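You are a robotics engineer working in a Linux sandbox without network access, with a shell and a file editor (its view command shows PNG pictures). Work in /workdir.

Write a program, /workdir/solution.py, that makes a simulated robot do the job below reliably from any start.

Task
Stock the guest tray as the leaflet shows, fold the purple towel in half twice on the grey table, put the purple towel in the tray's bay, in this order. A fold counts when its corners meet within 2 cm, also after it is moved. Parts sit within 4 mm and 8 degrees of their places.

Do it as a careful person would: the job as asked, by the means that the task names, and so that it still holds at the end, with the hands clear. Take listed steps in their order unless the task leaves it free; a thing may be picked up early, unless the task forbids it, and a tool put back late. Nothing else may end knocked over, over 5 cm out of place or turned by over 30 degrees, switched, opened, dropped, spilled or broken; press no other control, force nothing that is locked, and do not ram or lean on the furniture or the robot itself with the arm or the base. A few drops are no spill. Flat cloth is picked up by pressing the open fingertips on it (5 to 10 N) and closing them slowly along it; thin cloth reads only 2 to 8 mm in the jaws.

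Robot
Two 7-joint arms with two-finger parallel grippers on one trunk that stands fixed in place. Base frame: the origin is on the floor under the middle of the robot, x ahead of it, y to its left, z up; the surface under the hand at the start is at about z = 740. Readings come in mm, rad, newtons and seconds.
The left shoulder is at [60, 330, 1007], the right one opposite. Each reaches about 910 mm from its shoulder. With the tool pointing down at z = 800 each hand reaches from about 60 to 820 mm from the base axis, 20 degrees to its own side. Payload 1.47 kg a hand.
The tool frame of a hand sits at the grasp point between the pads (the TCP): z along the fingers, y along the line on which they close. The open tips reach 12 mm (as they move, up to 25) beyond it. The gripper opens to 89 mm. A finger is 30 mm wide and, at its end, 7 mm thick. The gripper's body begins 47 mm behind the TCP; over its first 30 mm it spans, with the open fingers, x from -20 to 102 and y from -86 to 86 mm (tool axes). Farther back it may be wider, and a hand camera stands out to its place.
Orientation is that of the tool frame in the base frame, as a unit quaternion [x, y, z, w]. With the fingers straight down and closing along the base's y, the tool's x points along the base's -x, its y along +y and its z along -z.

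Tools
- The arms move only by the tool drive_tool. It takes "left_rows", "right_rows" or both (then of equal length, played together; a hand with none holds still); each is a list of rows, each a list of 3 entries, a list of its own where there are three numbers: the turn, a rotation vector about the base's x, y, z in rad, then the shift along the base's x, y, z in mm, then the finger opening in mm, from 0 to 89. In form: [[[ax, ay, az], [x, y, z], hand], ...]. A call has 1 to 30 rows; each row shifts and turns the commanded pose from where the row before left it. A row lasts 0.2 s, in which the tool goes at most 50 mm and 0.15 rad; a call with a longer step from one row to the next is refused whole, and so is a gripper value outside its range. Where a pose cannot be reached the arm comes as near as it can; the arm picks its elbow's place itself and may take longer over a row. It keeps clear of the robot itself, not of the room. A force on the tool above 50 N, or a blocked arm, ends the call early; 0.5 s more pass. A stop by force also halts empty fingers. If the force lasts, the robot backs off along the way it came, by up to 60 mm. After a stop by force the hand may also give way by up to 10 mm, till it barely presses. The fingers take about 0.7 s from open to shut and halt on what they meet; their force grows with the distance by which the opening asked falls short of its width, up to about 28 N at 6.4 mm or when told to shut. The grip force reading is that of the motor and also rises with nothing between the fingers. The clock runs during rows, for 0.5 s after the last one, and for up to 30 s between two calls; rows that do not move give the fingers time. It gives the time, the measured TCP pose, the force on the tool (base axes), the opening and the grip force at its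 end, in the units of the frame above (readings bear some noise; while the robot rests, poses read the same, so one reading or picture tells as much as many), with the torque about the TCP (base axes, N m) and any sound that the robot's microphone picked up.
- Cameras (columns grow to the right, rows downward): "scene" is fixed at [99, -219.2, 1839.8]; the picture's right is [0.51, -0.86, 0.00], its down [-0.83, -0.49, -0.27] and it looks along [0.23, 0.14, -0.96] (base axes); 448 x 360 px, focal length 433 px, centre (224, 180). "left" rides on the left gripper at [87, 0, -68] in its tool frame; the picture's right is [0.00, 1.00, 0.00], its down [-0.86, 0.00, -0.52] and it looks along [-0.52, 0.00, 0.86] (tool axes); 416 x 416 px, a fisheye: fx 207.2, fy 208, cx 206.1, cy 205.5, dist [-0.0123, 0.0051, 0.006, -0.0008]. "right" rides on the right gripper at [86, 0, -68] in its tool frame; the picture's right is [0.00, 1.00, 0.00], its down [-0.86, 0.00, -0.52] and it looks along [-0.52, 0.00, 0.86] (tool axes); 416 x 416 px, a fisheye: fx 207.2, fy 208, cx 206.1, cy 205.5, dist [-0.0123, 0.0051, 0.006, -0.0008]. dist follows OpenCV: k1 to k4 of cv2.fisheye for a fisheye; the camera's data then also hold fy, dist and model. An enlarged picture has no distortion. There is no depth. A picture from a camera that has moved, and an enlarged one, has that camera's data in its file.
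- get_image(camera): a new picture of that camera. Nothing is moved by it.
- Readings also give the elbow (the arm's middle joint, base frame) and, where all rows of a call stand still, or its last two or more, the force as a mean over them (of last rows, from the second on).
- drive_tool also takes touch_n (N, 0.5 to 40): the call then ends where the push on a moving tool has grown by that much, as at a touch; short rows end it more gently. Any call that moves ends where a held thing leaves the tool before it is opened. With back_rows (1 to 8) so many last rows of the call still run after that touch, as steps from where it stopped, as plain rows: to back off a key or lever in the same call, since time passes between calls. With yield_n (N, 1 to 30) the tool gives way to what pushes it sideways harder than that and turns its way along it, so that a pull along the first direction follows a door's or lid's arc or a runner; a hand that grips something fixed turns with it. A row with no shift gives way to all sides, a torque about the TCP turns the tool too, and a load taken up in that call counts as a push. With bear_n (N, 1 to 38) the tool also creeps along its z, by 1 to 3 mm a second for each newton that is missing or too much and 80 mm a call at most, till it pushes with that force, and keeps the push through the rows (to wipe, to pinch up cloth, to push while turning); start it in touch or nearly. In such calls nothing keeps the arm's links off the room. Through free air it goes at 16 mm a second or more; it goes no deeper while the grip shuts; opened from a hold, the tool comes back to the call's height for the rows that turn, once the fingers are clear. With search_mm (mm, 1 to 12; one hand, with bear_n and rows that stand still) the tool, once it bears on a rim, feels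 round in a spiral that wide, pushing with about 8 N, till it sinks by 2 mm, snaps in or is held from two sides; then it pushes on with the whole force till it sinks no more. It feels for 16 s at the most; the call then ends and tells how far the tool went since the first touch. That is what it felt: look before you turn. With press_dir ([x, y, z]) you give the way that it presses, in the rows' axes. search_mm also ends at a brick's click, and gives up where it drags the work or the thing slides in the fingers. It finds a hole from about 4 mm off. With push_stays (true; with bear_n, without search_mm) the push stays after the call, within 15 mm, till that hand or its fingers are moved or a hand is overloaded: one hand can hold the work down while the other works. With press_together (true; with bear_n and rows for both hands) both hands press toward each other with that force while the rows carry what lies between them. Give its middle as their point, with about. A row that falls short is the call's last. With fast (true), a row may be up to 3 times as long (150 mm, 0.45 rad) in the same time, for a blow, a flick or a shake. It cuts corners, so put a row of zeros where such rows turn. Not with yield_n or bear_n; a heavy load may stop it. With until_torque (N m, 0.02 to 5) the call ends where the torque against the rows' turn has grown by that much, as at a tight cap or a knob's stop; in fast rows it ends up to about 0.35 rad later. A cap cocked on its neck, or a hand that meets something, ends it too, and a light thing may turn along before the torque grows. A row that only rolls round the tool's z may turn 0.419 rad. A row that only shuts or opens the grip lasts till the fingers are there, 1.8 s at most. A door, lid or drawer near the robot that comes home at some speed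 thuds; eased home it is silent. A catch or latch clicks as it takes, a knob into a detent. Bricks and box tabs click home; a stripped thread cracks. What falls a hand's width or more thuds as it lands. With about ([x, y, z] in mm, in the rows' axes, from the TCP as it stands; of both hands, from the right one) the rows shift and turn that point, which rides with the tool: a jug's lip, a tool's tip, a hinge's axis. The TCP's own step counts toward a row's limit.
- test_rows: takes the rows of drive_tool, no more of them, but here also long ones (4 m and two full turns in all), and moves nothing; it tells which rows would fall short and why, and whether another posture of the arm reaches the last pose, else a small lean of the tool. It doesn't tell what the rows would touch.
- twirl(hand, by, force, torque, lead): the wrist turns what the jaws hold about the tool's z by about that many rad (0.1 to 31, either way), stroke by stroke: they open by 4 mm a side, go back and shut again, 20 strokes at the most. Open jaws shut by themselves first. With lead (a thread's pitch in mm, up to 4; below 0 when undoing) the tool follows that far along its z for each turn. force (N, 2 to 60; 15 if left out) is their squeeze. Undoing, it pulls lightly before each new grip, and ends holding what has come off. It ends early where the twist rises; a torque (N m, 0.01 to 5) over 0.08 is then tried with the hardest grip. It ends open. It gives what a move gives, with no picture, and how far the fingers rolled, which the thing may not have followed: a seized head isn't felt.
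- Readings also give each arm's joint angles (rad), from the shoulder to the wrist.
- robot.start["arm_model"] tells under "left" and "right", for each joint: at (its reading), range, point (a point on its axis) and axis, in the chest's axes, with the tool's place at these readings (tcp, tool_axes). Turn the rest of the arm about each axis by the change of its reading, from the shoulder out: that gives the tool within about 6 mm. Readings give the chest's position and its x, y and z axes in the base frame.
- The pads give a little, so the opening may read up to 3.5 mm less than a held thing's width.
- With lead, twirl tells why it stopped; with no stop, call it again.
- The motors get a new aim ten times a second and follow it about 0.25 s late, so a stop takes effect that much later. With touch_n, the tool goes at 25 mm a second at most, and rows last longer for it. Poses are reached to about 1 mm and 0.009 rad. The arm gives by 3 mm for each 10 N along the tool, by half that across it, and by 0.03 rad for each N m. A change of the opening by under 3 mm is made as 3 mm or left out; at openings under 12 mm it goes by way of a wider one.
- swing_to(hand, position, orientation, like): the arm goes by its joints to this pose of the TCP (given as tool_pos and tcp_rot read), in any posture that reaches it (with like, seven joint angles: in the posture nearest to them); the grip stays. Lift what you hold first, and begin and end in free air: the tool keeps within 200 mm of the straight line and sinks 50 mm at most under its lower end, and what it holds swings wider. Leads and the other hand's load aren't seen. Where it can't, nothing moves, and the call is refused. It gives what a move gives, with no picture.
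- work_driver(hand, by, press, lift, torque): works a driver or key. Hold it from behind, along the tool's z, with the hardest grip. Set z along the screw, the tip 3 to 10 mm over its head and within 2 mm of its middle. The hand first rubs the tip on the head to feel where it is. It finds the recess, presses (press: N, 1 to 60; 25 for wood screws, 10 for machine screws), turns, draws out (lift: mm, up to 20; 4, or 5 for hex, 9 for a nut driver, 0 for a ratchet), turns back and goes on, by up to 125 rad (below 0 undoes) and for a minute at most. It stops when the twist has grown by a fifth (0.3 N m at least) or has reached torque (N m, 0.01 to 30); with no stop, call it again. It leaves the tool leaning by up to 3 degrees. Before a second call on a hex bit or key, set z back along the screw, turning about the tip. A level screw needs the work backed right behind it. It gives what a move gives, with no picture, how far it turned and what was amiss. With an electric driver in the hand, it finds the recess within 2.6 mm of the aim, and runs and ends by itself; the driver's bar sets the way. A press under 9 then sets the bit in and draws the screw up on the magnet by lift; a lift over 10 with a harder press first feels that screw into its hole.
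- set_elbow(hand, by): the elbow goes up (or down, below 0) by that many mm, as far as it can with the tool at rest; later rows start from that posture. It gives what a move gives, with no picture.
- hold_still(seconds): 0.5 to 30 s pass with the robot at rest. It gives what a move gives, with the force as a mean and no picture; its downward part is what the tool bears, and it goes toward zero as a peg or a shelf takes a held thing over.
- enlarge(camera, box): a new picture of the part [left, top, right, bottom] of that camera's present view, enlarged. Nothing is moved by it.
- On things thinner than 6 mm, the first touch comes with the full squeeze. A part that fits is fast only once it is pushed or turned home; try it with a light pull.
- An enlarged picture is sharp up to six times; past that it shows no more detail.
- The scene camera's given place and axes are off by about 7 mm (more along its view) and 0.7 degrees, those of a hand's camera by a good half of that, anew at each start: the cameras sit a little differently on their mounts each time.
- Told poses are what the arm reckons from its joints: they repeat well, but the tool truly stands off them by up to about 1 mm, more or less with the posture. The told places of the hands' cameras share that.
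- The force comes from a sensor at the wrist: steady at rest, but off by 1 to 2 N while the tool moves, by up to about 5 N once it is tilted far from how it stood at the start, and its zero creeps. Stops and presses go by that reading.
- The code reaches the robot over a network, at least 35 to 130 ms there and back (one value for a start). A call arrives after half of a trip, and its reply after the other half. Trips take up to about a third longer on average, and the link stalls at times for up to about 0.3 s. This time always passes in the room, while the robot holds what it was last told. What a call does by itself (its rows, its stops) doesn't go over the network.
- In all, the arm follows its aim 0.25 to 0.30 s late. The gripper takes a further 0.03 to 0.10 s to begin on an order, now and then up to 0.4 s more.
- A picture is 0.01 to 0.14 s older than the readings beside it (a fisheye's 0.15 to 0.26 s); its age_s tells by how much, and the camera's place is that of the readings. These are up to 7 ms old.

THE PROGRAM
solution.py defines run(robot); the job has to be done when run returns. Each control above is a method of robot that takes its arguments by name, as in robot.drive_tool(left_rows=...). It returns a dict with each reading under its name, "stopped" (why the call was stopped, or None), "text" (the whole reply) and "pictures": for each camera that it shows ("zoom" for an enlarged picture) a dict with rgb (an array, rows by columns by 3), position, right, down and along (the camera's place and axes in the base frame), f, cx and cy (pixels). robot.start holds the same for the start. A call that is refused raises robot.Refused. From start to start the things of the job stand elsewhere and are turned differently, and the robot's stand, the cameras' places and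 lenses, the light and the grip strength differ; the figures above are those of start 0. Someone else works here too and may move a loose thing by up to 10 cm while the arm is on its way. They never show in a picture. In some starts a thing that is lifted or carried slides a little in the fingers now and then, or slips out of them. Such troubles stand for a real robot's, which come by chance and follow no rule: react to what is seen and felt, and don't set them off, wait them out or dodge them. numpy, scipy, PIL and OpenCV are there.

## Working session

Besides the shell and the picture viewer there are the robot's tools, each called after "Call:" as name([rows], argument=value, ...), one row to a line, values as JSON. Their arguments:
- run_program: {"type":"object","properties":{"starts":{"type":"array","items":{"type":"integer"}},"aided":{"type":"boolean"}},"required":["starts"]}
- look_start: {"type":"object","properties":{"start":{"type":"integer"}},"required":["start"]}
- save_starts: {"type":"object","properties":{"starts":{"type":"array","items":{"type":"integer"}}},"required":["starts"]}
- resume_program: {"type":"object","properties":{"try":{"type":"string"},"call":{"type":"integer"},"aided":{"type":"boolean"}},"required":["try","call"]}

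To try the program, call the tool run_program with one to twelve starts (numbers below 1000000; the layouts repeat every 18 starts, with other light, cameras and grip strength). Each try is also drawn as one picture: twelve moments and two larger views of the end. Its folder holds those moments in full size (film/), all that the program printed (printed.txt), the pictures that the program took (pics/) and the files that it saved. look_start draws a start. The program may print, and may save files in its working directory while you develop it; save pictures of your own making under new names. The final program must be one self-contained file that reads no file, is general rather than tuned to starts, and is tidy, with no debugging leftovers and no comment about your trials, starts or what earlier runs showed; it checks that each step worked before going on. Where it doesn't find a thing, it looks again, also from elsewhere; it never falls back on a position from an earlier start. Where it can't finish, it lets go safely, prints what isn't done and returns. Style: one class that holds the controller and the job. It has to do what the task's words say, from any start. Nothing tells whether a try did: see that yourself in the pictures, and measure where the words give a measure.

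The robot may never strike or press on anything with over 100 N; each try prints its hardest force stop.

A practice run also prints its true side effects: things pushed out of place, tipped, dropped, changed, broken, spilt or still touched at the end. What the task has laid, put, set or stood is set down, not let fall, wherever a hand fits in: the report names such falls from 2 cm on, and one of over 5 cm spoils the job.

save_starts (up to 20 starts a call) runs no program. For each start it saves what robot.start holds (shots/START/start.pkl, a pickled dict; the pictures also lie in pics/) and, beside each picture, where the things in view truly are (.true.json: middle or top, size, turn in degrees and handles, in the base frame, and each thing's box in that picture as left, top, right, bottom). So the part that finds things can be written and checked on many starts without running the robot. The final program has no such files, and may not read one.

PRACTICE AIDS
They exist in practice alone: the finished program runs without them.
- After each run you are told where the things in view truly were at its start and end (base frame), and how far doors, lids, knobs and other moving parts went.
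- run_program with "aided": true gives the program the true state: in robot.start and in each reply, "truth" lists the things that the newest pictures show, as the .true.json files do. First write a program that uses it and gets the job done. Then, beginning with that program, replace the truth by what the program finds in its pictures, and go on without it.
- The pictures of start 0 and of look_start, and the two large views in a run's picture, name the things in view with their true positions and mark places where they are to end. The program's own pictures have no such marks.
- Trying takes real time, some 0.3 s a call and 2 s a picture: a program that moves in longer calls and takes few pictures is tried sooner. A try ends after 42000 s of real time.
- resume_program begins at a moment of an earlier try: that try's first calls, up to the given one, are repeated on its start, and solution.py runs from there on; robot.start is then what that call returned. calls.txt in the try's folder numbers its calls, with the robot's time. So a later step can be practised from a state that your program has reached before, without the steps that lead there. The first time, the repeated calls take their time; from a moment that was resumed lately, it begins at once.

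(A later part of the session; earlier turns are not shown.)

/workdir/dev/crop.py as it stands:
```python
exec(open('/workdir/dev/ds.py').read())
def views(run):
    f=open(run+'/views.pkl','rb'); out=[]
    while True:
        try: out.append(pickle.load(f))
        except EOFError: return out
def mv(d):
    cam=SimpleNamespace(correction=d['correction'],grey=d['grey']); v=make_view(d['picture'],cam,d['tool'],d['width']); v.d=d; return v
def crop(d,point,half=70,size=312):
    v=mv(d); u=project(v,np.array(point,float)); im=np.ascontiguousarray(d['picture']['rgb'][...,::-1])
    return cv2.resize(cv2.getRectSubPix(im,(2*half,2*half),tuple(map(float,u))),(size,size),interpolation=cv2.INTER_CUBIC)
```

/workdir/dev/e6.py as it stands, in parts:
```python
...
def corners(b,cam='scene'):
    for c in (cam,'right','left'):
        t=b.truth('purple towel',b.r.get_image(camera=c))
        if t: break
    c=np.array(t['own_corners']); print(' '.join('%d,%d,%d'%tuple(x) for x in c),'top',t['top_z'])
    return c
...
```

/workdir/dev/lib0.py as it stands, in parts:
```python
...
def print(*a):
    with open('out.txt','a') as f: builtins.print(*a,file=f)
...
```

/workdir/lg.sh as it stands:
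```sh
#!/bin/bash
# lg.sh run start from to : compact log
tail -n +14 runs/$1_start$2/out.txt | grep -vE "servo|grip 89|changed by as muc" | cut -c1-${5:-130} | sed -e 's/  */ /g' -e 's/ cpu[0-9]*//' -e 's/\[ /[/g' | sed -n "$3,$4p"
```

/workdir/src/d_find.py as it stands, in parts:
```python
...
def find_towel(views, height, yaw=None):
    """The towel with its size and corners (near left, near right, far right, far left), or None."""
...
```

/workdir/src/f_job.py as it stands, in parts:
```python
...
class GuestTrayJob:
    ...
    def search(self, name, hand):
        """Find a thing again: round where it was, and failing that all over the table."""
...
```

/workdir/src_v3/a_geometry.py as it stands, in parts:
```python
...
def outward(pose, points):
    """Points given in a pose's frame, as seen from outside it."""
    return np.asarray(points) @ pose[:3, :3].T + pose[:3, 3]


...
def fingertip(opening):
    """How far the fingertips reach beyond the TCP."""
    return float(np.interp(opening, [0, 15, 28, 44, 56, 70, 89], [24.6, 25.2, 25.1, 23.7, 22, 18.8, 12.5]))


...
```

```bash
cd /workdir && for s in 0 1 2 3 4 5 6 7 8 9 10 11; do echo -n "$s: "; awk '/ plan /{n=$2} /hold change/{gsub(/[\[\]]/," "); printf "%s(%s,%s,%s|%s) ", substr(n,1,2),$3,$4,$5,$7} /left the tool; the commanded/{printf "DROP-%s ",n}' runs/027_start$s/out.txt | sed 's/\.[0-9]//g; s/-0/0/g'; echo; done; ./lg.sh 027 5 7 100 | grep -vE "swing|hold change|touch False" | head -90
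```

```text
0: di(0,0,0|0) di(0,0,0|1) ra(0,0,0|0.) ra(-1.,0,0|0) so(2.,0,-2.|2) ye(-1,0,2|2.) pi(-1,0,3.|2) gr(0,0,0|2.) mu(0,0,0|-1.) mu(0.,0,0|0) so(0.,0,0|-1) so(0,0,0|0) 
1: di(0,-1.,5.|0) di(0,0,0|0) DROP-rack 
2: di(0,0,0.|0) di(0,0,0|0) di(0,0.,1|0) di(0,0.,0.|0) ra(0,0.,0|0) so(0,0,0|1) ye(-1,0,0|1) pi(0,0,0.|1) gr(0,0,0|1) gr(-2,0,1|1) gr(0,0,0|0) mu(0,0,0|0) mu(5,0,-1|8) mu(0,0,0|0.) so(0,0,0|0) so(0.,0.,0|1) so(0,0.,0|0) 
3: di(0,0,0|0.) di(0,0,3|0) ra(0,0,0|0) ra(1.,0,3|-1) DROP-soap so(0,0.,4|0) so(1,0,2|0) ye(0,0,0|1) pi(-1.,0,2|1) DROP-green gr(-1,0,0|0) mu(0,0,0|0) 
4: di(-1,0.,0|0) di(0,0,0|0) ra(0,0,0|0) DROP-rack ye(-1,0,0|2) ye(-1,0,4.|1) ye(-1,0,1|2) ye(-2,0,0|2) ye(-1,0,1|2) ye(1,0,5|4) ye(-10,0,15|17) ye(4,0,-4|-7.) ye(1,0,6|-9.) ye(0,0.,0|0.) ye(-1,0,0|2) DROP-yellow 
5: di(0,0,3|0) di(0,0,0|0) di(-1.,0,0|0) di(0,0,0|0) di(0,0,0|0) di(0.,0,0|0) di(0,0.,0|0) di(0,0.,0.|0) ra(0,0,-1|0) ra(1,0,1.|1.) ye(1,0,-1|5) DROP-yellow ye(-1,0.,1|1) ye(-2,0,1|1) ye(0,0,0|2.) ye(0,0,0|1) ye(0,0,-1|1) ye(-1,0,0|1) DROP-yellow 
6: di(0,1,0|0) di(0,1,0|0) di(1,0,-1.|0) 
7: di(-3,0.,0|4) di(0,0,0.|0) ra(0,0,0|-1) ra(-1,0.,0|0) so(1,0,-1|0) so(0,0,-1.|-1) ye(0,0,0|2) pi(0,0,0|1) gr(-1,0,1|1) gr(-1,0,0|1) mu(0,0,0.|-1.) mu(0,0,0|0) mu(0,0,0|0) mu(0,0,-1.|0) mu(0,0,0|0) mu(0,0,0|0) 
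8: di(0,0,0|0) di(0,0,0|0) ra(-1,0,1|0) ra(-1,0,2|1) so(0,0,0|0) so(0,0,0|-1) ye(0,0.,0|1) pi(0,0,0|1) gr(3,0,4|12) gr(0,0,0|0) gr(-1,0.,0|2.) mu(0,0.,0|0) 
9: pi(-2,0,1|0) ra(1,1.,0.|0.) so(0,0.,1|0) mu(0,0,0|0) mu(0,0,0|-1.) mu(0,0,0|0) mu(0,0,0.|0) mu(-1,0,0|0) 
10: di(0,0,1|-1) di(-1,0,0|0) ra(-1,0,1|0) ra(0,0,-1|0) ra(0,0.,0|0.) so(0,0,0|0) so(1,0,4|0) ye(-1,0,2|1) pi(0,0.,0|0) pi(-2,0,2|1) gr(0,0,0|1) mu(0,0.,-1|0) so(0,0,0|-2) 
11: di(0,0,0.|0.) di(0,0,0|1.) ra(1,0.,0|-1.) so(0,0,0|0) so(0,0,-1|1) ye(0,0,1|2) ye(0,0.,0|1) pi(-1.,0,0|1) gr(0,0,0|-1) gr(-1,0,2.|2) mu(0,0,0|0) 
stock dish [t30 c23]
 plan dish left [480. 30. 753.] cost 4.8 w56/72 lean/swivel [0. 2.1 0. 1.1]
 pick [t63 c25]
 pic13 dish [344.8 422.7 758. ] yaw 140 r0.70 err [1.8 -0.3 0. ] tilt 0/0 yaw -0.3
 grip 46 -> 56.2 22N [344.4 422.4 779.3] F [0.4, 0.3, 0.9]
 put False [t73 c31]
 pic14 dish [481.3 30. 769.4] yaw 30 r0.72 err [0.3 -1. 0.4] tilt 1/0 yaw 0.1
 touch True [0.8 -0. 7.4] [-1.8 0.6 -4.8] F [0.1, 0.9, 2.0]
 grip 64 -> 64.4 0N [478.4 30. 778.9] F [0.5, 0.2, 0.4]
 pic15 dish [481. 30.1 754.6] yaw 30 r0.80 err [1. -0.9 0.6] tilt 0/0 yaw -0.2
 misfit [350.5 13.4 24.2] False
 plan dish right direct cost 0.0 w56/72 lean/swivel [0. -0.2 0. 0. ]
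 pick [t93 c42]
 pic16 dish [480.5 30.9 754.8] yaw 30 r0.79 err [0.5 -0.1 0.8] tilt 0/0 yaw -0.3
 grip 46 -> 56.2 22N [480.5 31.3 776.6] F [0.2, -0.3, 0.0]
 put True [t105 c48]
 pic17 dish [393.9 -310.5 787.4] yaw 5 r0.72 err [-0.1 -0.5 0.4] tilt 0/0 yaw 0.4
 pic18 tray [490.6 -387.7 740. ] yaw -175 r0.74 err [0.6 -1.7] tilt 0/0 yaw -0.6
 touch True [0.3 0. 7.4] [-1.6 -4.3 1.4] F [-0.2, 0.2, 0.1]
 feel right [t112 c54]
 FEEL [8.1 0.4 -7.3] None clock: 129.3 left_tool_pos: [299.9, 480.2, 1040.6] left_tcp_rot: [0.866, 0.5, 0.003, 0.0] left_ft_f
 grip 64 -> 64.4 0N [404. -310.2 787.5] F [0.3, -0.2, 0.0]
 pic19 dish [403.6 -310.4 768.3] yaw 6 r0.65 err [0.6 -0.4 0.3] tilt 0/0 yaw 0.3
 misfit [8.1 0.3 0.9] False
 plan dish right direct cost 0.0 w56/72 lean/swivel [0. 0.1 0. 0. ]
 pick [t134 c60]
 pic20 dish [403.3 -310.2 768.6] yaw 6 r0.83 err [0.3 -0.2 0.6] tilt 0/0 yaw 0.2
 grip 46 -> 56.2 22N [404. -310.2 790.4] F [0.0, -0.2, -0.1]
 put True [t143 c66]
 pic21 dish [394.9 -311.3 787.2] yaw 5 r0.71 err [-0.1 -0.3 0.2] tilt 1/1 yaw 0.2
 pic22 tray [497.3 -388.7 740. ] yaw -174 r0.77 err [0.3 -1.7] tilt 0/0 yaw 0.6
 pic23 dish [401.7 -311.6 787.9] yaw 6 r0.65 err [-0.3 -0.6 0.9] tilt 0/0 yaw -0.3
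 pic24 tray [497.8 -389. 740. ] yaw -175 r0.76 err [0.8 -2. ] tilt 0/0 yaw 0.1
 touch True [0. 0.4 5.5] [1.5 -1. -3.3] F [0.2, -0.4, -0.7]
 feel right [t150 c76]
 FEEL [10.3 1.5 -5.8] None clock: 167.4 left_tool_pos: [299.9, 480.1, 1040.6] left_tcp_rot: [0.866, 0.5, 0.003, 0.0] left_ft_f
 grip 64 -> 64.4 0N [414.3 -309.1 786.5] F [0.2, -0.2, -0.1]
 pic25 dish [405.6 -310.8 765.7] yaw 5 r0.56 err [-6.4 -1.8 -2.3] tilt 8/0 yaw 1.5
 misfit [2.6 2.3 8.1] False
 plan dish right direct cost 2.0 w56/72 lean/swivel [0.1 0. 0.2 0. ]
 pick [t171 c82]
 pic26 dish [412.8 -309.5 768.8] yaw 4 r0.69 err [0.8 -0.5 0.8] tilt 1/0 yaw -0.1
 plan dish right direct cost 0.1 w56/72 lean/swivel [0. 0. 0. 0.]
 pick [t174 c85]
 pic27 dish [413.1 -309.5 768.8] yaw 4 r0.83 err [1.1 -0.5 0.8] tilt 0/0 yaw -0.2
 grip 46 -> 56.2 22N [413.5 -309.9 790.1] F [0.6, -0.3, 0.0]
 put True [t183 c91]
 pic28 dish [403.2 -311.3 787.5] yaw 5 r0.66 err [0.2 -0.3 0.5] tilt 1/1 yaw 0.4
 search tray right [t184 c95]
 pic32 tray [505.2 -389.8 740. ] yaw -176 r0.61 err [0.2 -0.8] tilt 0/0 yaw -0.1
 pic32 tray [505.1 -391. 740. ] yaw -176 r0.74 err [0.1 -2. ] tilt 0/0 yaw -0.2
 pic33 dish [411.9 -311.7 787.6] yaw 4 r0.73 err [-0.1 -0.7 0.6] tilt 1/1 yaw -0.0
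 pic34 tray [505.1 -391.4 740. ] yaw -176 r0.78 err [0.1 -2.4] tilt 0/0 yaw -0.4
 touch True [1. 0.3 6.5] [-0.2 -3.7 -2.4] F [0.3, 0.1, 0.2]
 feel right [t208 c108]
 FEEL [9. 7.3 -6.7] None clock: 225.6 left_tool_pos: [299.7, 480.2, 1040.7] left_tcp_rot: [0.866, 0.5, 0.003, 0.0] left_ft_f
 grip 64 -> 64.4 0N [422.7 -303.3 787.4] F [0.4, -0.3, 0.0]
 pic35 dish [421.7 -308.4 780.3] yaw 6 r0.40 err [0.7 -5.4 12.3] tilt 17/0 yaw 4.6
 misfit [9.9 12.3 16.9] False
 plan dish right direct cost 2.3 w56/72 lean/swivel [0.3 0. 0. 0. ]
 pick [t230 c114]
 pic36 dish [424.4 -303.6 773.5] yaw 1 r0.66 err [3.4 -0.6 5.5] tilt 0/0 yaw 0.0
 plan dish right direct cost 0.0 w56/72 lean/swivel [0. -0.1 0. 0. ]
 pick [t234 c117]
 pic37 dish [422. -303.5 768.8] yaw 1 r0.82 err [1. -0.5 0.8] tilt 0/0 yaw 0.2
 grip 46 -> 56.2 22N [422. -304. 789.4] F [0.5, 0.1, 0.0]
 put True [t244 c123]
 pic38 dish [412.6 -311.2 787.3] yaw 4 r0.60 err [0.6 -0.2 0.3] tilt 1/1 yaw -0.0
 pic39 tray [509.2 -389.7 740. ] yaw -179 r0.79 err [0.2 -0.7] tilt 0/0 yaw 0.2
 pic40 dish [419.4 -305.6 788.3] yaw 1 r0.60 err [0.4 -0.6 0.3] tilt 0/1 yaw 0.2
 pic41 tray [509.4 -390.4 740. ] yaw -179 r0.72 err [0.4 -1.4] tilt 0/0 yaw -0.1
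 touch True [0.7 0.5 6.8] [-0.6 -2.9 0.3] F [0.3, 0.6, 0.1]
 feel right [t251 c133]
 FEEL [-9. -0.2 -6.7] None clock: 265.2 left_tool_pos: [299.8, 480.1, 1040.7] left_tcp_rot: [0.866, 0.5, 0.003, 0.0] left_ft_f
 grip 64 -> 64.4 0N [412.9 -305.6 787.3] F [0.6, -0.2, -0.2]
 pic42 dish [419.3 -305.5 769.3] yaw -0 r0.55 err [8.3 -0.5 1.3] tilt 3/0 yaw -0.2
 misfit [1.4 1.3 2.9] True
stock rack [t270 c138]
 plan rack right direct cost 0.3 w44/60 lean/swivel [0. 1.3 0. -0.1]
 pick [t270 c139]
 pic43 rack [352.4 226.9 753.5] yaw 136 r0.65 err [0.4 -0.1 0.5] tilt 0/0 yaw -0.4
```

```bash
cd /workdir && ./lg.sh 027 5 101 260 | grep -vE "swing|hold change|touch False|grip" | head -48; echo ======3; ./lg.sh 027 3 1 400 | grep -E -B3 -A7 "TROUBLE" | grep -vE "swing|hold change|touch False|stop:"; echo ======6;  ./lg.sh 027 6 19 100 | grep -vE "swing|hold change|touch False" | head -44
```

```text
 put True [t285 c145]
 pic44 rack [421. -305.1 799.4] yaw 1 r0.66 err [1. -0.1 1.4] tilt 1/0 yaw 0.5
 search tray right [t291 c149]
 pic48 tray [501.2 -390.8 740. ] yaw -180 r0.68 err [0.2 -0.8] tilt 0/0 yaw 0.2
 pic48 tray [501. -391.6 740. ] yaw 180 r0.76 err [-0. -1.6] tilt 0/0 yaw -0.0
 pic49 rack [414.7 -305.1 797.3] yaw 0 r0.62 err [2.7 -0.1 3.3] tilt 1/1 yaw 0.1
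 pic50 tray [501. -392.2 740. ] yaw 180 r0.76 err [0. -2.2] tilt 0/0 yaw -0.0
 pic51 rack [410.4 -307.6 766.9] yaw -0 r0.63 err [0.4 -0.6 -0.1] tilt 1/0 yaw -0.1
 misfit [3.3 0.4 0.5] False
 plan yellow left [390. 195. 790.] cost 9.8 w28/44 lean/swivel [0.6 -0.8 1. 0.9]
 pick [t324 c168]
 pic52 yellow [367.1 98.6 758. ] yaw 3 r0.68 err [0.1 0.6 0. ] tilt 90/89 yaw 0.0
 put False [t337 c174]
 pic53 yellow [390.4 194. 812.2] yaw -150 r0.72 err [-0.6 -0. 2.2] tilt 5/4 yaw 0.0
 touch True [0.4 -0.3 8.5] [-0.1 1.8 -1.3] F [0.7, 0.1, 0.6]
 pic54 yellow [389.3 194.1 790.1] yaw -155 r0.68 err [-0.7 0.1 0.1] tilt 0/0 yaw 0.0
 misfit [648.2 2.1 0.3] False
 plan yellow left [390. 195. 790.] cost 4.0 w28/44 lean/swivel [0. -0.1 0. -0.1]
 pick [t352 c185]
 pic55 yellow [390.4 193.5 790. ] yaw -154 r0.65 err [0.4 -0.5 0. ] tilt 0/0 yaw 0.0
 put False [t368 c193]
 stop: stopped in row 3 (left hand): the held thing left the tool; the comman
 !! TROUBLE RuntimeError('stopped in row 3 (left hand): the held thing left the tool; the commanded pose is now the measured one'
 let_go left [t370 c195]
 search yellow left [t371 c196]
 pic58 yellow [391.3 194.7 790. ] yaw -8 r0.76 err [0.3 -0.3 -0. ] tilt 0/0 yaw 0.0
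 plan yellow left [390. 195. 790.] cost 4.0 w28/44 lean/swivel [0. 0.1 0. 0. ]
 pick [t385 c207]
 pic59 yellow [391.1 194.5 790. ] yaw -8 r0.62 err [0.1 -0.5 0. ] tilt 0/0 yaw 0.0
 put False [t399 c213]
 pic60 yellow [389.2 194.4 808.4] yaw -15 r0.66 err [0.2 0.4 -0.6] tilt 2/0 yaw 0.0
 touch True [0.8 1. 5.6] [-2.1 -2.7 -2.1] F [0.3, -0.1, 0.7]
 pic61 yellow [391.7 195.1 791.7] yaw -19 r0.69 err [1.7 -0.9 1.7] tilt 0/0 yaw 0.0
 misfit [649.2 3.7 0.2] False
 plan yellow right [390. 195. 790.] cost 4.0 w28/44 lean/swivel [0. 0. 0. 0.1]
 pick [t415 c224]
 pic62 yellow [391. 197.2 792.3] yaw -20 r0.73 err [1. 1.2 2.3] tilt 0/0 yaw 0.0
 put False [t427 c230]
 pic63 yellow [388.5 193.2 809.3] yaw -15 r0.69 err [0.5 -0.8 0.3] tilt 2/0 yaw 0.0
 stop: stopped in row 11 (right hand): the force on the tool changed by as mu
 touch True [0.8 0.2 6.2] [-0.1 4.4 -0. ] F [0.3, -0.4, 0.5]
 pic64 yellow [391. 196.5 792.2] yaw -15 r0.71 err [1. 1.5 2.2] tilt 0/0 yaw 0.0
 misfit [650.5 4.2 0.2] False
 plan yellow left [390. 195. 790.] cost 4.0 w28/44 lean/swivel [0. 0.1 0. 0.1]
 pick [t446 c242]
 pic65 yellow [390.5 194.6 790. ] yaw -8 r0.62 err [0.5 -0.4 0. ] tilt 0/0 yaw 0.0
 put False [t456 c248]
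 pic66 yellow [389.1 195.2 808.9] yaw -15 r0.65 err [0.1 0.2 -0.1] tilt 2/0 yaw 0.0
======3
stock soap [t176 c94]
 plan soap left [390. 60. 757.] cost 5.8 w40/56 lean/swivel [0. 2.7 0. 0.9]
 pick [t181 c96]
 !! TROUBLE RuntimeError('the soap is gone')
 let_go left [t186 c98]
 search soap left [t187 c99]
 pic30 soap [379.1 409.5 762. ] yaw 152 r0.57 err [1.1 -0.5 -0. ] tilt 0/0 yaw 0.2
 plan soap left [390. 60. 757.] cost 4.0 w40/56 lean/swivel [0. -0.7 0. -0.6]
 pick [t199 c106]
 pic31 soap [378.4 409.2 762. ] yaw 152 r0.63 err [0.4 -0.8 0. ] tilt 0/0 yaw 0.3
 grip 30 -> 40.0 26N [379.1 409.4 783.4] F [0.0, 0.5, 0.1]
 !! TROUBLE RuntimeError('stopped in row 3 (left hand): the held thing left the tool; the commanded pose is now the measured one'
 let_go left [t213 c114]
 search soap left [t214 c115]
 pic34 soap [379.1 410.2 762. ] yaw 153 r0.50 err [1.1 0.2 -0. ] tilt 0/0 yaw 0.7
 plan soap left [390. 60. 757.] cost 4.0 w40/56 lean/swivel [0. -0.7 0. -0.6]
 pick [t224 c122]
 pic35 soap [378.6 410.2 762. ] yaw 152 r0.65 err [0.6 0.2 0. ] tilt 0/0 yaw 0.2
--
 grip 18 -> 28.0 24N [295.7 433.6 818.4] F [0.0, 0.5, 0.5]
 put False [t358 c198]
 !! TROUBLE RuntimeError('stopped in row 10 (left hand): the held thing left the tool; the commanded pose is now the measured one
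 let_go left [t361 c200]
 search green left [t362 c201]
 pic53 green [341. 247.6 790. ] yaw 9 r0.80 err [1. -0.4 0. ] tilt 0/0 yaw 0.0
 plan green right direct cost 0.2 w28/44 lean/swivel [0. -0.6 0. -0.7]
 pick [t384 c209]
 pic54 green [340.9 247.4 790. ] yaw 8 r0.69 err [0.9 -0.6 0. ] tilt 0/0 yaw 0.0
======6
 misfit [434.8 13.3 55.3] False
 plan dish right direct cost 0.0 w56/72 lean/swivel [0. -0.9 0. -0.9]
 pick [t98 c43]
 pic16 dish [510.1 -149.8 754.4] yaw -30 r0.75 err [-0.9 0.2 0.4] tilt 0/0 yaw 0.1
 grip 46 -> 56.0 26N [510.8 -150.3 775.7] F [0.5, 0.4, 0.5]
 put True [t109 c49]
 pic17 dish [377.5 -564.4 787.3] yaw -85 r0.70 err [-1.5 0.6 0.3] tilt 0/1 yaw -0.2
 pic18 tray [457. -469.6 740. ] yaw -85 r0.80 err [0. 0.4] tilt 0/0 yaw -0.4
 touch True [-0.6 -0.2 5.9] [1.2 -0.4 3.2] F [-0.5, 0.4, -0.4]
 feel right [t116 c55]
 FEEL [-6.3 0. -6.1] None clock: 133.6 left_tool_pos: [299.3, 338.2, 1040.2] left_tcp_rot: [0.866, 0.501, 0.0, 0.004] left_ft
 grip 64 -> 64.0 0N [373. -564.5 787.1] F [0.4, 0.3, -0.2]
 pic19 dish [380.5 -561. 764.7] yaw -85 r0.45 err [7.5 3. -3.3] tilt 1/0 yaw -0.0
 misfit [3.3 3.3 1.4] False
 plan dish right direct cost 2.5 w56/72 lean/swivel [0. -0.9 0. -0.9]
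 pick [t138 c61]
 pic20 dish [381.5 -562.7 767.2] yaw -85 r0.45 err [8.5 1.3 -0.8] tilt 1/0 yaw -0.4
 grip 46 -> 56.0 26N [379. -562.4 791.3] F [-3.6, 0.1, 1.5]
 put True [t147 c67]
 pic21 dish [377.9 -565.2 788.2] yaw -85 r0.60 err [-1.1 -0.2 0.2] tilt 0/1 yaw 0.1
 pic22 tray [456.3 -470.4 740. ] yaw -85 r0.78 err [-0.7 -0.4] tilt 0/0 yaw 0.1
 touch True [-0.3 -0.4 6.7] [2. 4.6 -7.3] F [0.0, 0.4, -0.5]
 feel right [t153 c74]
 FEEL [-5.5 1.5 -7.5] None clock: 170.0 left_tool_pos: [299.2, 338.6, 1040.1] left_tcp_rot: [0.866, 0.501, 0.0, 0.004] left_ft
 grip 64 -> 64.0 0N [373.9 -562.5 788.1] F [0.1, 0.4, -0.2]
 pic23 dish [379.9 -566.7 771.8] yaw -86 r0.42 err [5.9 -3.7 3.8] tilt 3/0 yaw -0.2
 misfit [2. 3.8 2.8] False
 plan dish right direct cost 0.2 w56/72 lean/swivel [0. -0.9 0. -0.8]
 pick [t175 c80]
 pic24 dish [382.4 -562.6 769. ] yaw -86 r0.46 err [8.4 0.4 1. ] tilt 2/0 yaw -0.0
 stop: stopped in row 11 (right hand): the force on the tool changed by as mu
 touch True [0.6 0.3 4.6] [1. 3.5 -0. ] F [-0.1, 0.5, 1.3]
 !! TROUBLE RuntimeError('the fingers met something at the dish')
 let_go right [t182 c84]
 search dish right [t183 c85]
 pic27 dish [379. -562.9 773.5] yaw -85 r0.40 err [5. 0.1 5.5] tilt 0/0 yaw 0.5
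 plan dish right direct cost 0.0 w56/72 lean/swivel [0. -0.9 0. -0.8]
 pick [t192 c92]
 pic28 dish [382.3 -562.5 769.1] yaw -86 r0.46 err [8.3 0.5 1.1] tilt 2/0 yaw -0.1
 stop: stopped in row 12 (right hand): the force on the tool changed by as mu
 touch True [0. 0.2 4.7] [-3.6 -2.8 0.7] F [-0.4, 0.4, 0.3]
 !! TROUBLE RuntimeError('the fingers met something at the dish')
 let_go right [t205 c96]
 search dish right [t206 c97]
```

```bash
cd /workdir && echo ======9; ./lg.sh 027 9 1 400 | grep -E "plan|TROUBLE|search|^stock|dish" | head -50; echo =====7; ./lg.sh 027 7 1 999 | grep -E "plan|TROUBLE|search|^stock|towel \[|inspect |misfit" | cut -c1-130 | tail -n +18| head -70
```

```text
======9
stock dish [t31 c23]
 plan dish left [510. -60. 753.] cost 4.2 w56/72 lean/swivel [0.1 0.2 0. 0.2]
 !! TROUBLE RuntimeError('the dish is gone')
 search dish left [t70 c28]
 pic16 dish [381. 489.5 749. ] yaw 26 r0.63 err [-0. -0.5 0. ] tilt 0/0 yaw -0.2
 plan pink left [345. 135. 790.] cost 9.8 w28/44 lean/swivel [0.6 -0.1 1. -0.9]
 plan rack left [510. -45. 748.5] cost 4.4 w44/60 lean/swivel [0. 1.7 0. 1. ]
 plan soap left [345. -150. 753.] cost 4.0 w62/78 lean/swivel [0. -0.7 0. -0.8]
 plan mug left [405. 225. 790.] cost 4.0 w57/73 lean/swivel [0. 0.1 0. 0.1]
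 plan mug left [405. 225. 790.] cost 4.0 w57/73 lean/swivel [0. 0. 0. 0.]
 plan mug left [405. 225. 790.] cost 4.0 w57/73 lean/swivel [0. 0. 0. 0.]
 plan mug left [405. 225. 790.] cost 4.0 w57/73 lean/swivel [0. 0. 0. 0.]
 plan mug left [405. 225. 790.] cost 4.0 w57/73 lean/swivel [0. 0. 0. 0.]
 !! TROUBLE RuntimeError('the dish is not in its place: the dish is gone')
=====7
 plan rack left [360. -135. 744.5] cost 4.0 w70/86 lean/swivel [0. 0.3 0. 0.2]
 misfit [240.2 21.5 38.6] False
 plan rack right direct cost 0.3 w70/86 lean/swivel [0. -1.4 0. -0.1]
 misfit [1. 1. 1.6] True
stock soap [t319 c169]
 plan soap left [375. -135. 753.] cost 4.0 w40/56 lean/swivel [0. 0. 0. -0.1]
 misfit [231.8 31.6 36.4] False
 plan soap right direct cost 0.1 w62/78 lean/swivel [0. -0. 0. -0.1]
 misfit [0.6 1.3 0.4] True
stock yellow [t384 c206]
 plan yellow right direct cost 5.7 w28/44 lean/swivel [0.6 0.8 1. 0.6]
 misfit [2.5 0.1 2.1] True
stock pink [t414 c223]
 plan pink right direct cost 0.0 w28/44 lean/swivel [0. -0.1 0. -0. ]
 misfit [0.6 1.4 0.6] True
stock green [t444 c241]
 plan green left [480. 165. 781.] cost 4.0 w28/44 lean/swivel [0. -0. 0. 0.1]
 misfit [517.3 5.4 0.4] False
 plan green right direct cost 0.4 w28/44 lean/swivel [0. -0.3 0. -0.3]
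 misfit [1.8 1.8 0.7] True
stock mug [t512 c278]
 plan mug right direct cost 1.1 w57/73 lean/swivel [0. 0. 0. -0.]
 search mug right [t545 c296]
 plan mug right direct cost 0.0 w57/73 lean/swivel [0. -0. 0. -0.]
 search mug right [t587 c321]
 plan mug right direct cost 0.0 w57/73 lean/swivel [0. -0. 0. -0.1]
 !! TROUBLE RuntimeError('the mug is gone')
 search mug right [t609 c331]
 plan mug right direct cost 0.0 w57/73 lean/swivel [0. -0. 0. -0.1]
 search mug right [t650 c355]
 plan mug right direct cost 0.0 w57/73 lean/swivel [0. -0. 0. -0.1]
 search mug right [t691 c379]
 plan mug right direct cost 0.1 w57/73 lean/swivel [0. -0. 0. 0.]
 search mug right [t733 c404]
 plan mug right direct cost 0.0 w57/73 lean/swivel [0. -0. 0. -0.1]
 misfit [0.3 0. 1.3] True
inspect [t771 c427]
 inspect soap r0.54 [2.4 2.4 1.4]
 inspect yellow r0.76 [0.9 1.2 0.8]
 inspect pink r0.73 [1. 1.1 0.5]
 inspect green r0.71 [0.8 0.8 0.7]
 inspect mug r0.70 [0.4 0.4 1.4]
fold_towel [t783 c433]
 look_at_towel [t783 c433]
 pic110 towel [404.1 29.3 740. ] yaw -11 r0.95 size [351.7 245.4] err [[-3, -5], [-3, 1], [2, 0], [-3, -2]]
 arrange_towel [t799 c439]
 look_at_towel [t812 c443]
 pic112 towel [408.5 20.4 740. ] yaw -7 r0.96 size [344.6 245.4] err [[0, -4], [-1, 2], [2, 2], [-3, 0]]
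 arrange_towel [t820 c447]
 look_at_towel [t836 c452]
 pic114 towel [404.7 17.6 740. ] yaw -6 r0.96 size [343. 244.7] err [[1, -1], [-2, 2], [3, 2], [-3, -1]]
 arrange_towel [t847 c456]
 look_at_towel [t860 c460]
 pic116 towel [404.1 17.6 740. ] yaw -5 r0.97 size [339.9 244.8] err [[2, -2], [-1, 1], [1, 1], [-3, -1]]
 arrange_towel [t868 c464]
 look_at_towel [t881 c468]
 pic118 towel [403.4 18. 740. ] yaw -5 r0.97 size [338.1 244.3] err [[2, -1], [-1, 1], [1, 1], [-2, -2]]
 arrange_towel [t889 c472]
 look_at_towel [t902 c476]
 pic120 towel [402.2 19.1 740. ] yaw -5 r0.97 size [337.4 244.8] err [[1, -2], [-1, 1], [1, 1], [-3, -2]]
 arrange_towel [t910 c480]
 look_at_towel [t922 c484]
 pic122 towel [403.5 19.5 740. ] yaw -5 r0.97 size [336.4 244.8] err [[2, -1], [-1, 2], [2, 1], [-3, -1]]
 arrange_towel [t931 c488]
 look_at_towel [t943 c492]
 pic124 towel [403.7 19.5 740. ] yaw -4 r0.96 size [336.7 245.7] err [[2, -1], [-1, 2], [2, 1], [-2, 0]]
 arrange_towel [t952 c496]
 look_at_towel [t964 c500]
 pic126 towel [404. 20. 740.] yaw -4 r0.97 size [336.4 245. ] err [[2, -1], [0, 2], [1, 1], [-3, 0]]
 arrange_towel [t972 c504]
```

```bash
cd /workdir && for s in 2 3 8 10 11; do echo == $s; grep -E "SPREAD|HALF|hold \[|stretch" runs/027_start$s/out.txt | sed -e 's/ *pic[0-9]* towel.*size/ size/' -e 's/  */ /g' | awk '!s[$0]++' | tail -8 | cut -c1-200; done; for s in 0 2 3 7 8 10 11; do echo -n "$s: "; awk '/ plan /{n=$2;d=$4} /touch (True|False)/{l=$0} /FEEL/{printf "F"} /misfit/{if(d=="direct"){gsub(/[\[\]]/," ",l); split(l,a," "); gsub(/[\[\]]/," "); printf "%s %s%s m%s/%s; ", substr(n,1,2),substr(a[2],1,1),a[5],$2,$3}}' runs/027_start$s/out.txt; echo; done
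```

```text
== 2
 stretch 0
 hold [(8.4, 27.8, 770)]
 hold [(8.0, 28.0, 792)]
 size [174. 130.9] c0 err [ 1. 27.7] 0, 0, 3 3, 10, 5 3, 26, 5 7, 26,23 top 39 SPREAD 28 at [237. 26.] 1deg
 stretch 10
 hold [(16.8, 26.3, 775)]
 hold [(15.2, 22.6, 1009)]
 size [138.2 168.4] c0 err [-90. -8.3] 0, 0,10 4, 8,13 0, 23,14 13, 24,28 top 52 SPREAD 28 at [ 495. -294.] -81deg BAY mid [-64. -7. 25.] c0 [-88. -90. 10.] turn 10
== 3
 stretch 0
 hold [(9.9, 27.6, 770)]
 hold [(9.1, 24.8, 791)]
 size [176.9 129.9] c0 err [ 0.6 10.8] 0, 0, 3 3, 7, 8 4, 12,17 3, 0,27 top 39 SPREAD 14 at [230. 165.] 1deg
 stretch 42
 hold [(14.4, 25.6, 776)]
 hold [(12.8, 21.2, 1010)]
 size [153. 128.4] c0 err [-31.1 175.4] 0, 0,22 -1,-16,16 -10,-16,21 -5,-32,33 top 58 SPREAD 33 at [ 404. -552.] 144deg BAY mid [-63. -14. 26.] c0 [-136. -69. 22.] turn -7
== 8
 stretch 0
 hold [(8.9, 21.9, 772)]
 hold [(7.3, 18.7, 789)]
 size [172. 126.2] c0 err [-2.3 9.3] 0, 0, 3 1, 8, 8 -3, 0,15 0, -4,28 top 33 SPREAD 13 at [283. 113.] 1deg
 stretch 39
 hold [(18.4, 22.5, 776)]
 hold [(13.2, 22.3, 1010)]
 size [171.3 124.2] c0 err [-186. 22.5] 0, 0,10 0, 15,14 -7, 0,21 16, -2,31 top 52 SPREAD 24 at [ 598. -407.] 207deg BAY mid [-60. -14. 23.] c0 [-103. -94. 10.] turn 4
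== 10
 stretch 0
 hold [(8.6, 15.8, 774)]
 hold [(7.4, 13.8, 789)]
 size [170.3 128.3] c0 err [0.5 9.3] 0, 0, 3 1, 6, 8 0, 3,15 2, -3,27 top 34 SPREAD 10 at [235. 87.] 1deg
 stretch 28
 hold [(15.2, 21.0, 778)]
 hold [(13.3, 17.3, 1010)]
 size [156. 117.7] c0 err [-73.1 148.8] 0, 0,19 -19,-21,14 -23,-24,20 -11,-35,29 top 63 SPREAD 37 at [ 437. -592.] 160deg BAY mid [-65. -15. 27.] c0 [-136. -61. 19.] turn -5
== 11
 stretch 0
 hold [(10.7, 24.2, 770)]
 hold [(10.5, 23.2, 791)]
 size [178.2 128.4] c0 err [-4.8 19.9] 0, 0, 3 0, 7, 8 -3, 19,12 1, 13,23 top 35 SPREAD 19 at [236. 78.] 1deg
 stretch 16
 hold [(16.0, 24.9, 775)]
 hold [(13.2, 16.8, 1010)]
 size [155.8 130.1] c0 err [-145.5 84.3] 0, 0,10 1, 1,15 -12, 12,16 0, 3,32 top 62 SPREAD 18 at [ 516. -524.] 182deg BAY mid [-61. -12. 29.] c0 [-105. -77. 10.] turn -0
0: di T3.3 m1.3/0.3; ra F-1.4 m0.5/0.7; so T3.8 m0.9/1.4; ye T2.5 m0.4/1.7; pi T2.1 m0.6/1.5; gr T1.8 m1.8/2.; mu T2.3 m0.6/0.; so T3.9 m0.7/1.2; so T3.5 m1.1/2.2; 
2: Fdi T6.1 m2.8/11.6; di T2.7 m0.4/0.4; ra F1. m1.9/1.; so T2.6 m0.5/0.5; Fye T19.9 m2.5/0.; Fpi T19.1 m2.5/1.9; Fgr T18.9 m7.1/1.7; gr T2.1 m1.1/1.7; FFmu T16. m1.4/0.1; so T3.3 m1./1.; so T3.5 m0.9/0.7; so T3.4 m1.1/0.9; 
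3: di T2.3 m0.6/0.; ra F-0.7 m0.7/0.7; so T3.3 m0.9/0.7; ye T1.4 m0.9/0.1; pi T2. m1.4/1.1; gr T1.5 m1.1/1.7; mu T1.8 m0.6/0.9; 
7: di T2.7 m0.6/0.2; ra F-0.1 m1./1.; so T3.3 m0.6/1.3; ye T3.3 m2.5/0.1; pi T2.6 m0.6/1.4; gr T1.8 m1.8/1.8; mu T2.5 m0.3/0.; 
8: di T2.2 m0.9/0.7; ra F0.3 m2.3/1.8; so T3.8 m0.3/1.7; ye F2.1 m0.7/0.8; pi T2.6 m0.1/1.8; gr T2.6 m0.1/1.9; mu T2.2 m1./1.2; 
10: Fdi T7. m2.5/1.; ra F0.4 m1.5/0.5; so T3.2 m0.4/1.6; ye T2.2 m1.4/0.8; pi T2.9 m3.4/3.4; pi T2.3 m1.3/0.7; gr T2.2 m2.2/2.1; Fmu T16.3 m1.1/0.1; so T3.9 m0.3/1.9; 
11: di T2.6 m0.7/0.1; ra F-0.8 m1.4/1.6; so T3.7 m0.7/1.1; ye T1.9 m1.4/1.4; pi T2.2 m0.7/1.2; gr T2.9 m3.3/1.; gr T2.4 m0.8/2.; mu T2.4 m0.4/0.2; 
```

```bash
cd /workdir && cat > dev/t14.py <<'E'
exec(open('/workdir/dev/crop.py').read())
import re
for r in ['runs/027_start%d'%n for n in(2,11,3,8,10)]+['runs/026_start%d'%n for n in(17,12,14,125)]:
    V=views(r); L=open(r+'/out.txt').read().split('\n'); H=[l for l in L if 'HALF' in l][0]; n=int(re.search(r'pic(\d+)',H)[1])
    a=np.array(V[n]['truth']['purple towel']['own_corners']); b=np.array(V[n+2]['truth']['purple towel']['own_corners'])
    t=find_towel([mv(V[n-1]),mv(V[n])],9); tool=V[n+1]['tool']; tip=outward(tool,[0,np.sign(tool[1,1])*V[n+1]['width']/2,fingertip(V[n+1]['width'])])
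    print(r[5:],'half y c0 c3 | c1 c2',a[[0,3,1,2],1],'seen',t.corners[[0,3,1,2],1].round(),'tip',tip.round(),'c0 x',a[0,0],'after y',b[[0,3,2,1],1],'x',b[[0,3,2,1],0])
E
OMP_NUM_THREADS=1 python3 dev/t14.py; grep -h FEEL runs/027_start{2,10}/out.txt | cut -c1-110; grep -E "soap \[" runs/027_start{0,3,7,8,11}/out.txt | sed -e 's/.*start//' -e 's/.out.txt: */ /' -e 's/  */ /g' | awk '{z=$0} /78[3-6]\.[0-9]*\]|80[0-9]\.[0-9]*\]/{print}' | cut -c1-110
```

```text
027_start2 half y c0 c3 | c1 c2 [  34.   45. -214. -202.] seen [  45.   40. -208. -207.] tip [ 314. -160.  756.] c0 x 238.0 after y [26. 37. 53. 53.] x [237. 240. 240. 244.]
027_start11 half y c0 c3 | c1 c2 [  79.   86. -169. -160.] seen [  88.   84. -162. -163.] tip [ 308. -115.  756.] c0 x 236.0 after y [78. 85. 97. 92.] x [236. 235. 232. 237.]
027_start3 half y c0 c3 | c1 c2 [166. 174. -81. -71.] seen [174. 174. -74. -72.] tip [312. -25. 757.] c0 x 230.0 after y [165. 173. 178. 165.] x [230. 233. 234. 234.]
027_start8 half y c0 c3 | c1 c2 [ 116.  125. -132. -119.] seen [ 124.  121. -128. -128.] tip [358. -80. 757.] c0 x 283.0 after y [113. 122. 113. 109.] x [283. 284. 279. 284.]
027_start10 half y c0 c3 | c1 c2 [  90.   98. -157. -147.] seen [  99.   95. -152. -155.] tip [ 309. -106.  757.] c0 x 235.0 after y [87. 94. 91. 84.] x [235. 236. 235. 238.]
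026_start17 half y c0 c3 | c1 c2 [  39.   46. -209. -200.] seen [  47.   45. -204. -203.] tip [ 364. -155.  757.] c0 x 286.0 after y [35. 42. 45. 34.] x [286. 289. 289. 292.]
026_start12 half y c0 c3 | c1 c2 [  65.   76. -183. -170.] seen [  75.   72. -176. -174.] tip [ 309. -128.  757.] c0 x 232.0 after y [63. 74. 72. 64.] x [232. 235. 233. 238.]
026_start14 half y c0 c3 | c1 c2 [  87.   92. -161. -152.] seen [  93.   90. -156. -159.] tip [ 309. -108.  757.] c0 x 236.0 after y [85. 89. 90. 77.] x [236. 236. 239. 239.]
026_start125 half y c0 c3 | c1 c2 [  39.   46. -209. -200.] seen [  44.   44. -204. -204.] tip [ 360. -156.  757.] c0 x 284.0 after y [34. 41. 42. 26.] x [283. 284. 286. 284.]
    FEEL [-7.8 -3.1 -5.8] None clock: 136.3 left_tool_pos: [300.9, 439.2, 1040.5] left_tcp_rot: [0.866, 0.501,
    FEEL [ -3.5  -0.4 -17.8] stopped in row 2 (right hand): it sank and bears again, or is held from two sides
    FEEL [ -0.9   1.1 -16.9] stopped in row 2 (right hand): it sank and bears again, or is held from two sides
    FEEL [ -4.8  -8.9 -17.4] None clock: 392.4 left_tool_pos: [301.1, 439.1, 1040.4] left_tcp_rot: [0.866, 0.5
    FEEL [ 3.8  0.5 -2.3] None clock: 465.1 left_tool_pos: [300.7, 439.0, 1040.5] left_tcp_rot: [0.866, 0.501,
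    FEEL [  0.1   0.5 -13.6] stopped in row 2 (right hand): it sank and bears again, or is held from two sides
    FEEL [-4.  -8.8 -7.5] None clock: 129.7 left_tool_pos: [299.9, 438.4, 1039.9] left_tcp_rot: [0.866, 0.499,
    FEEL [  3.9  -3.  -19.5] None clock: 441.5 left_tool_pos: [299.1, 438.3, 1039.3] left_tcp_rot: [0.865, 0.5
0 pic28 soap [ 532.7 -282.2 806.9] yaw 83 r0.70 err [ 0.7 -0.2 0.9] tilt 2/0 yaw -0.2
0 pic30 soap [ 534.7 -282.8 786.4] yaw 83 r0.79 err [ 0.7 -0.8 1.4] tilt 2/0 yaw -0.2
0 pic59 soap [ 534.6 -282.3 784.9] yaw 84 r0.65 err [ 0.6 -0.3 -0.1] tilt 6/0 yaw 0.9
0 pic60 soap [ 534.9 -282.6 786.1] yaw 83 r0.75 err [ 0.9 -0.6 1.1] tilt 1/0 yaw -0.0
0 pic61 soap [ 532.6 -283.5 804.8] yaw 83 r0.64 err [ 0.6 -0.5 0.8] tilt 1/1 yaw 0.8
0 pic66 soap [ 533.5 -283.1 786.2] yaw 82 r0.77 err [ 0.5 -0.1 1.2] tilt 0/0 yaw 0.1
0 pic72 soap [ 533.1 -282.3 783.9] yaw 82 r0.68 err [ 0.1 0.7 -1.1] tilt 2/0 yaw 0.2
0 pic73 soap [ 533.7 -283. 786.3] yaw 82 r0.76 err [0.7 0. 1.3] tilt 1/0 yaw 0.3
0 pic74 soap [ 530.8 -282.1 804.7] yaw 82 r0.63 err [ 0.8 -0.1 0.7] tilt 1/1 yaw 0.4
0 pic85 soap [ 530.5 -284.2 783.8] yaw 81 r0.65 err [ 0.5 -0.2 -1.2] tilt 1/0 yaw 0.1
3 pic39 soap [ 526.8 -366.1 802.5] yaw 61 r0.62 err [ 1.8 -1.1 1.5] tilt 0/0 yaw -0.1
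3 pic41 soap [ 525.6 -364. 785.7] yaw 61 r0.73 err [ 0.6 -1. 0.7] tilt 0/0 yaw -0.1
7 pic45 soap [ 514. -320.8 805.6] yaw -96 r0.57 err [0. 0.2 0.6] tilt 1/0 yaw -0.3
7 pic47 soap [ 514. -320.6 786.3] yaw -96 r0.76 err [0. 0.4 1.3] tilt 0/0 yaw 0.1
8 pic33 soap [ 516.8 -233.4 786.7] yaw -68 r0.69 err [ 0.8 -0.4 1.7] tilt 1/0 yaw 0.4
11 pic34 soap [ 517.9 -333.5 786.1] yaw 92 r0.78 err [0.9 0.5 1.1] tilt 1/0 yaw -0.3
```

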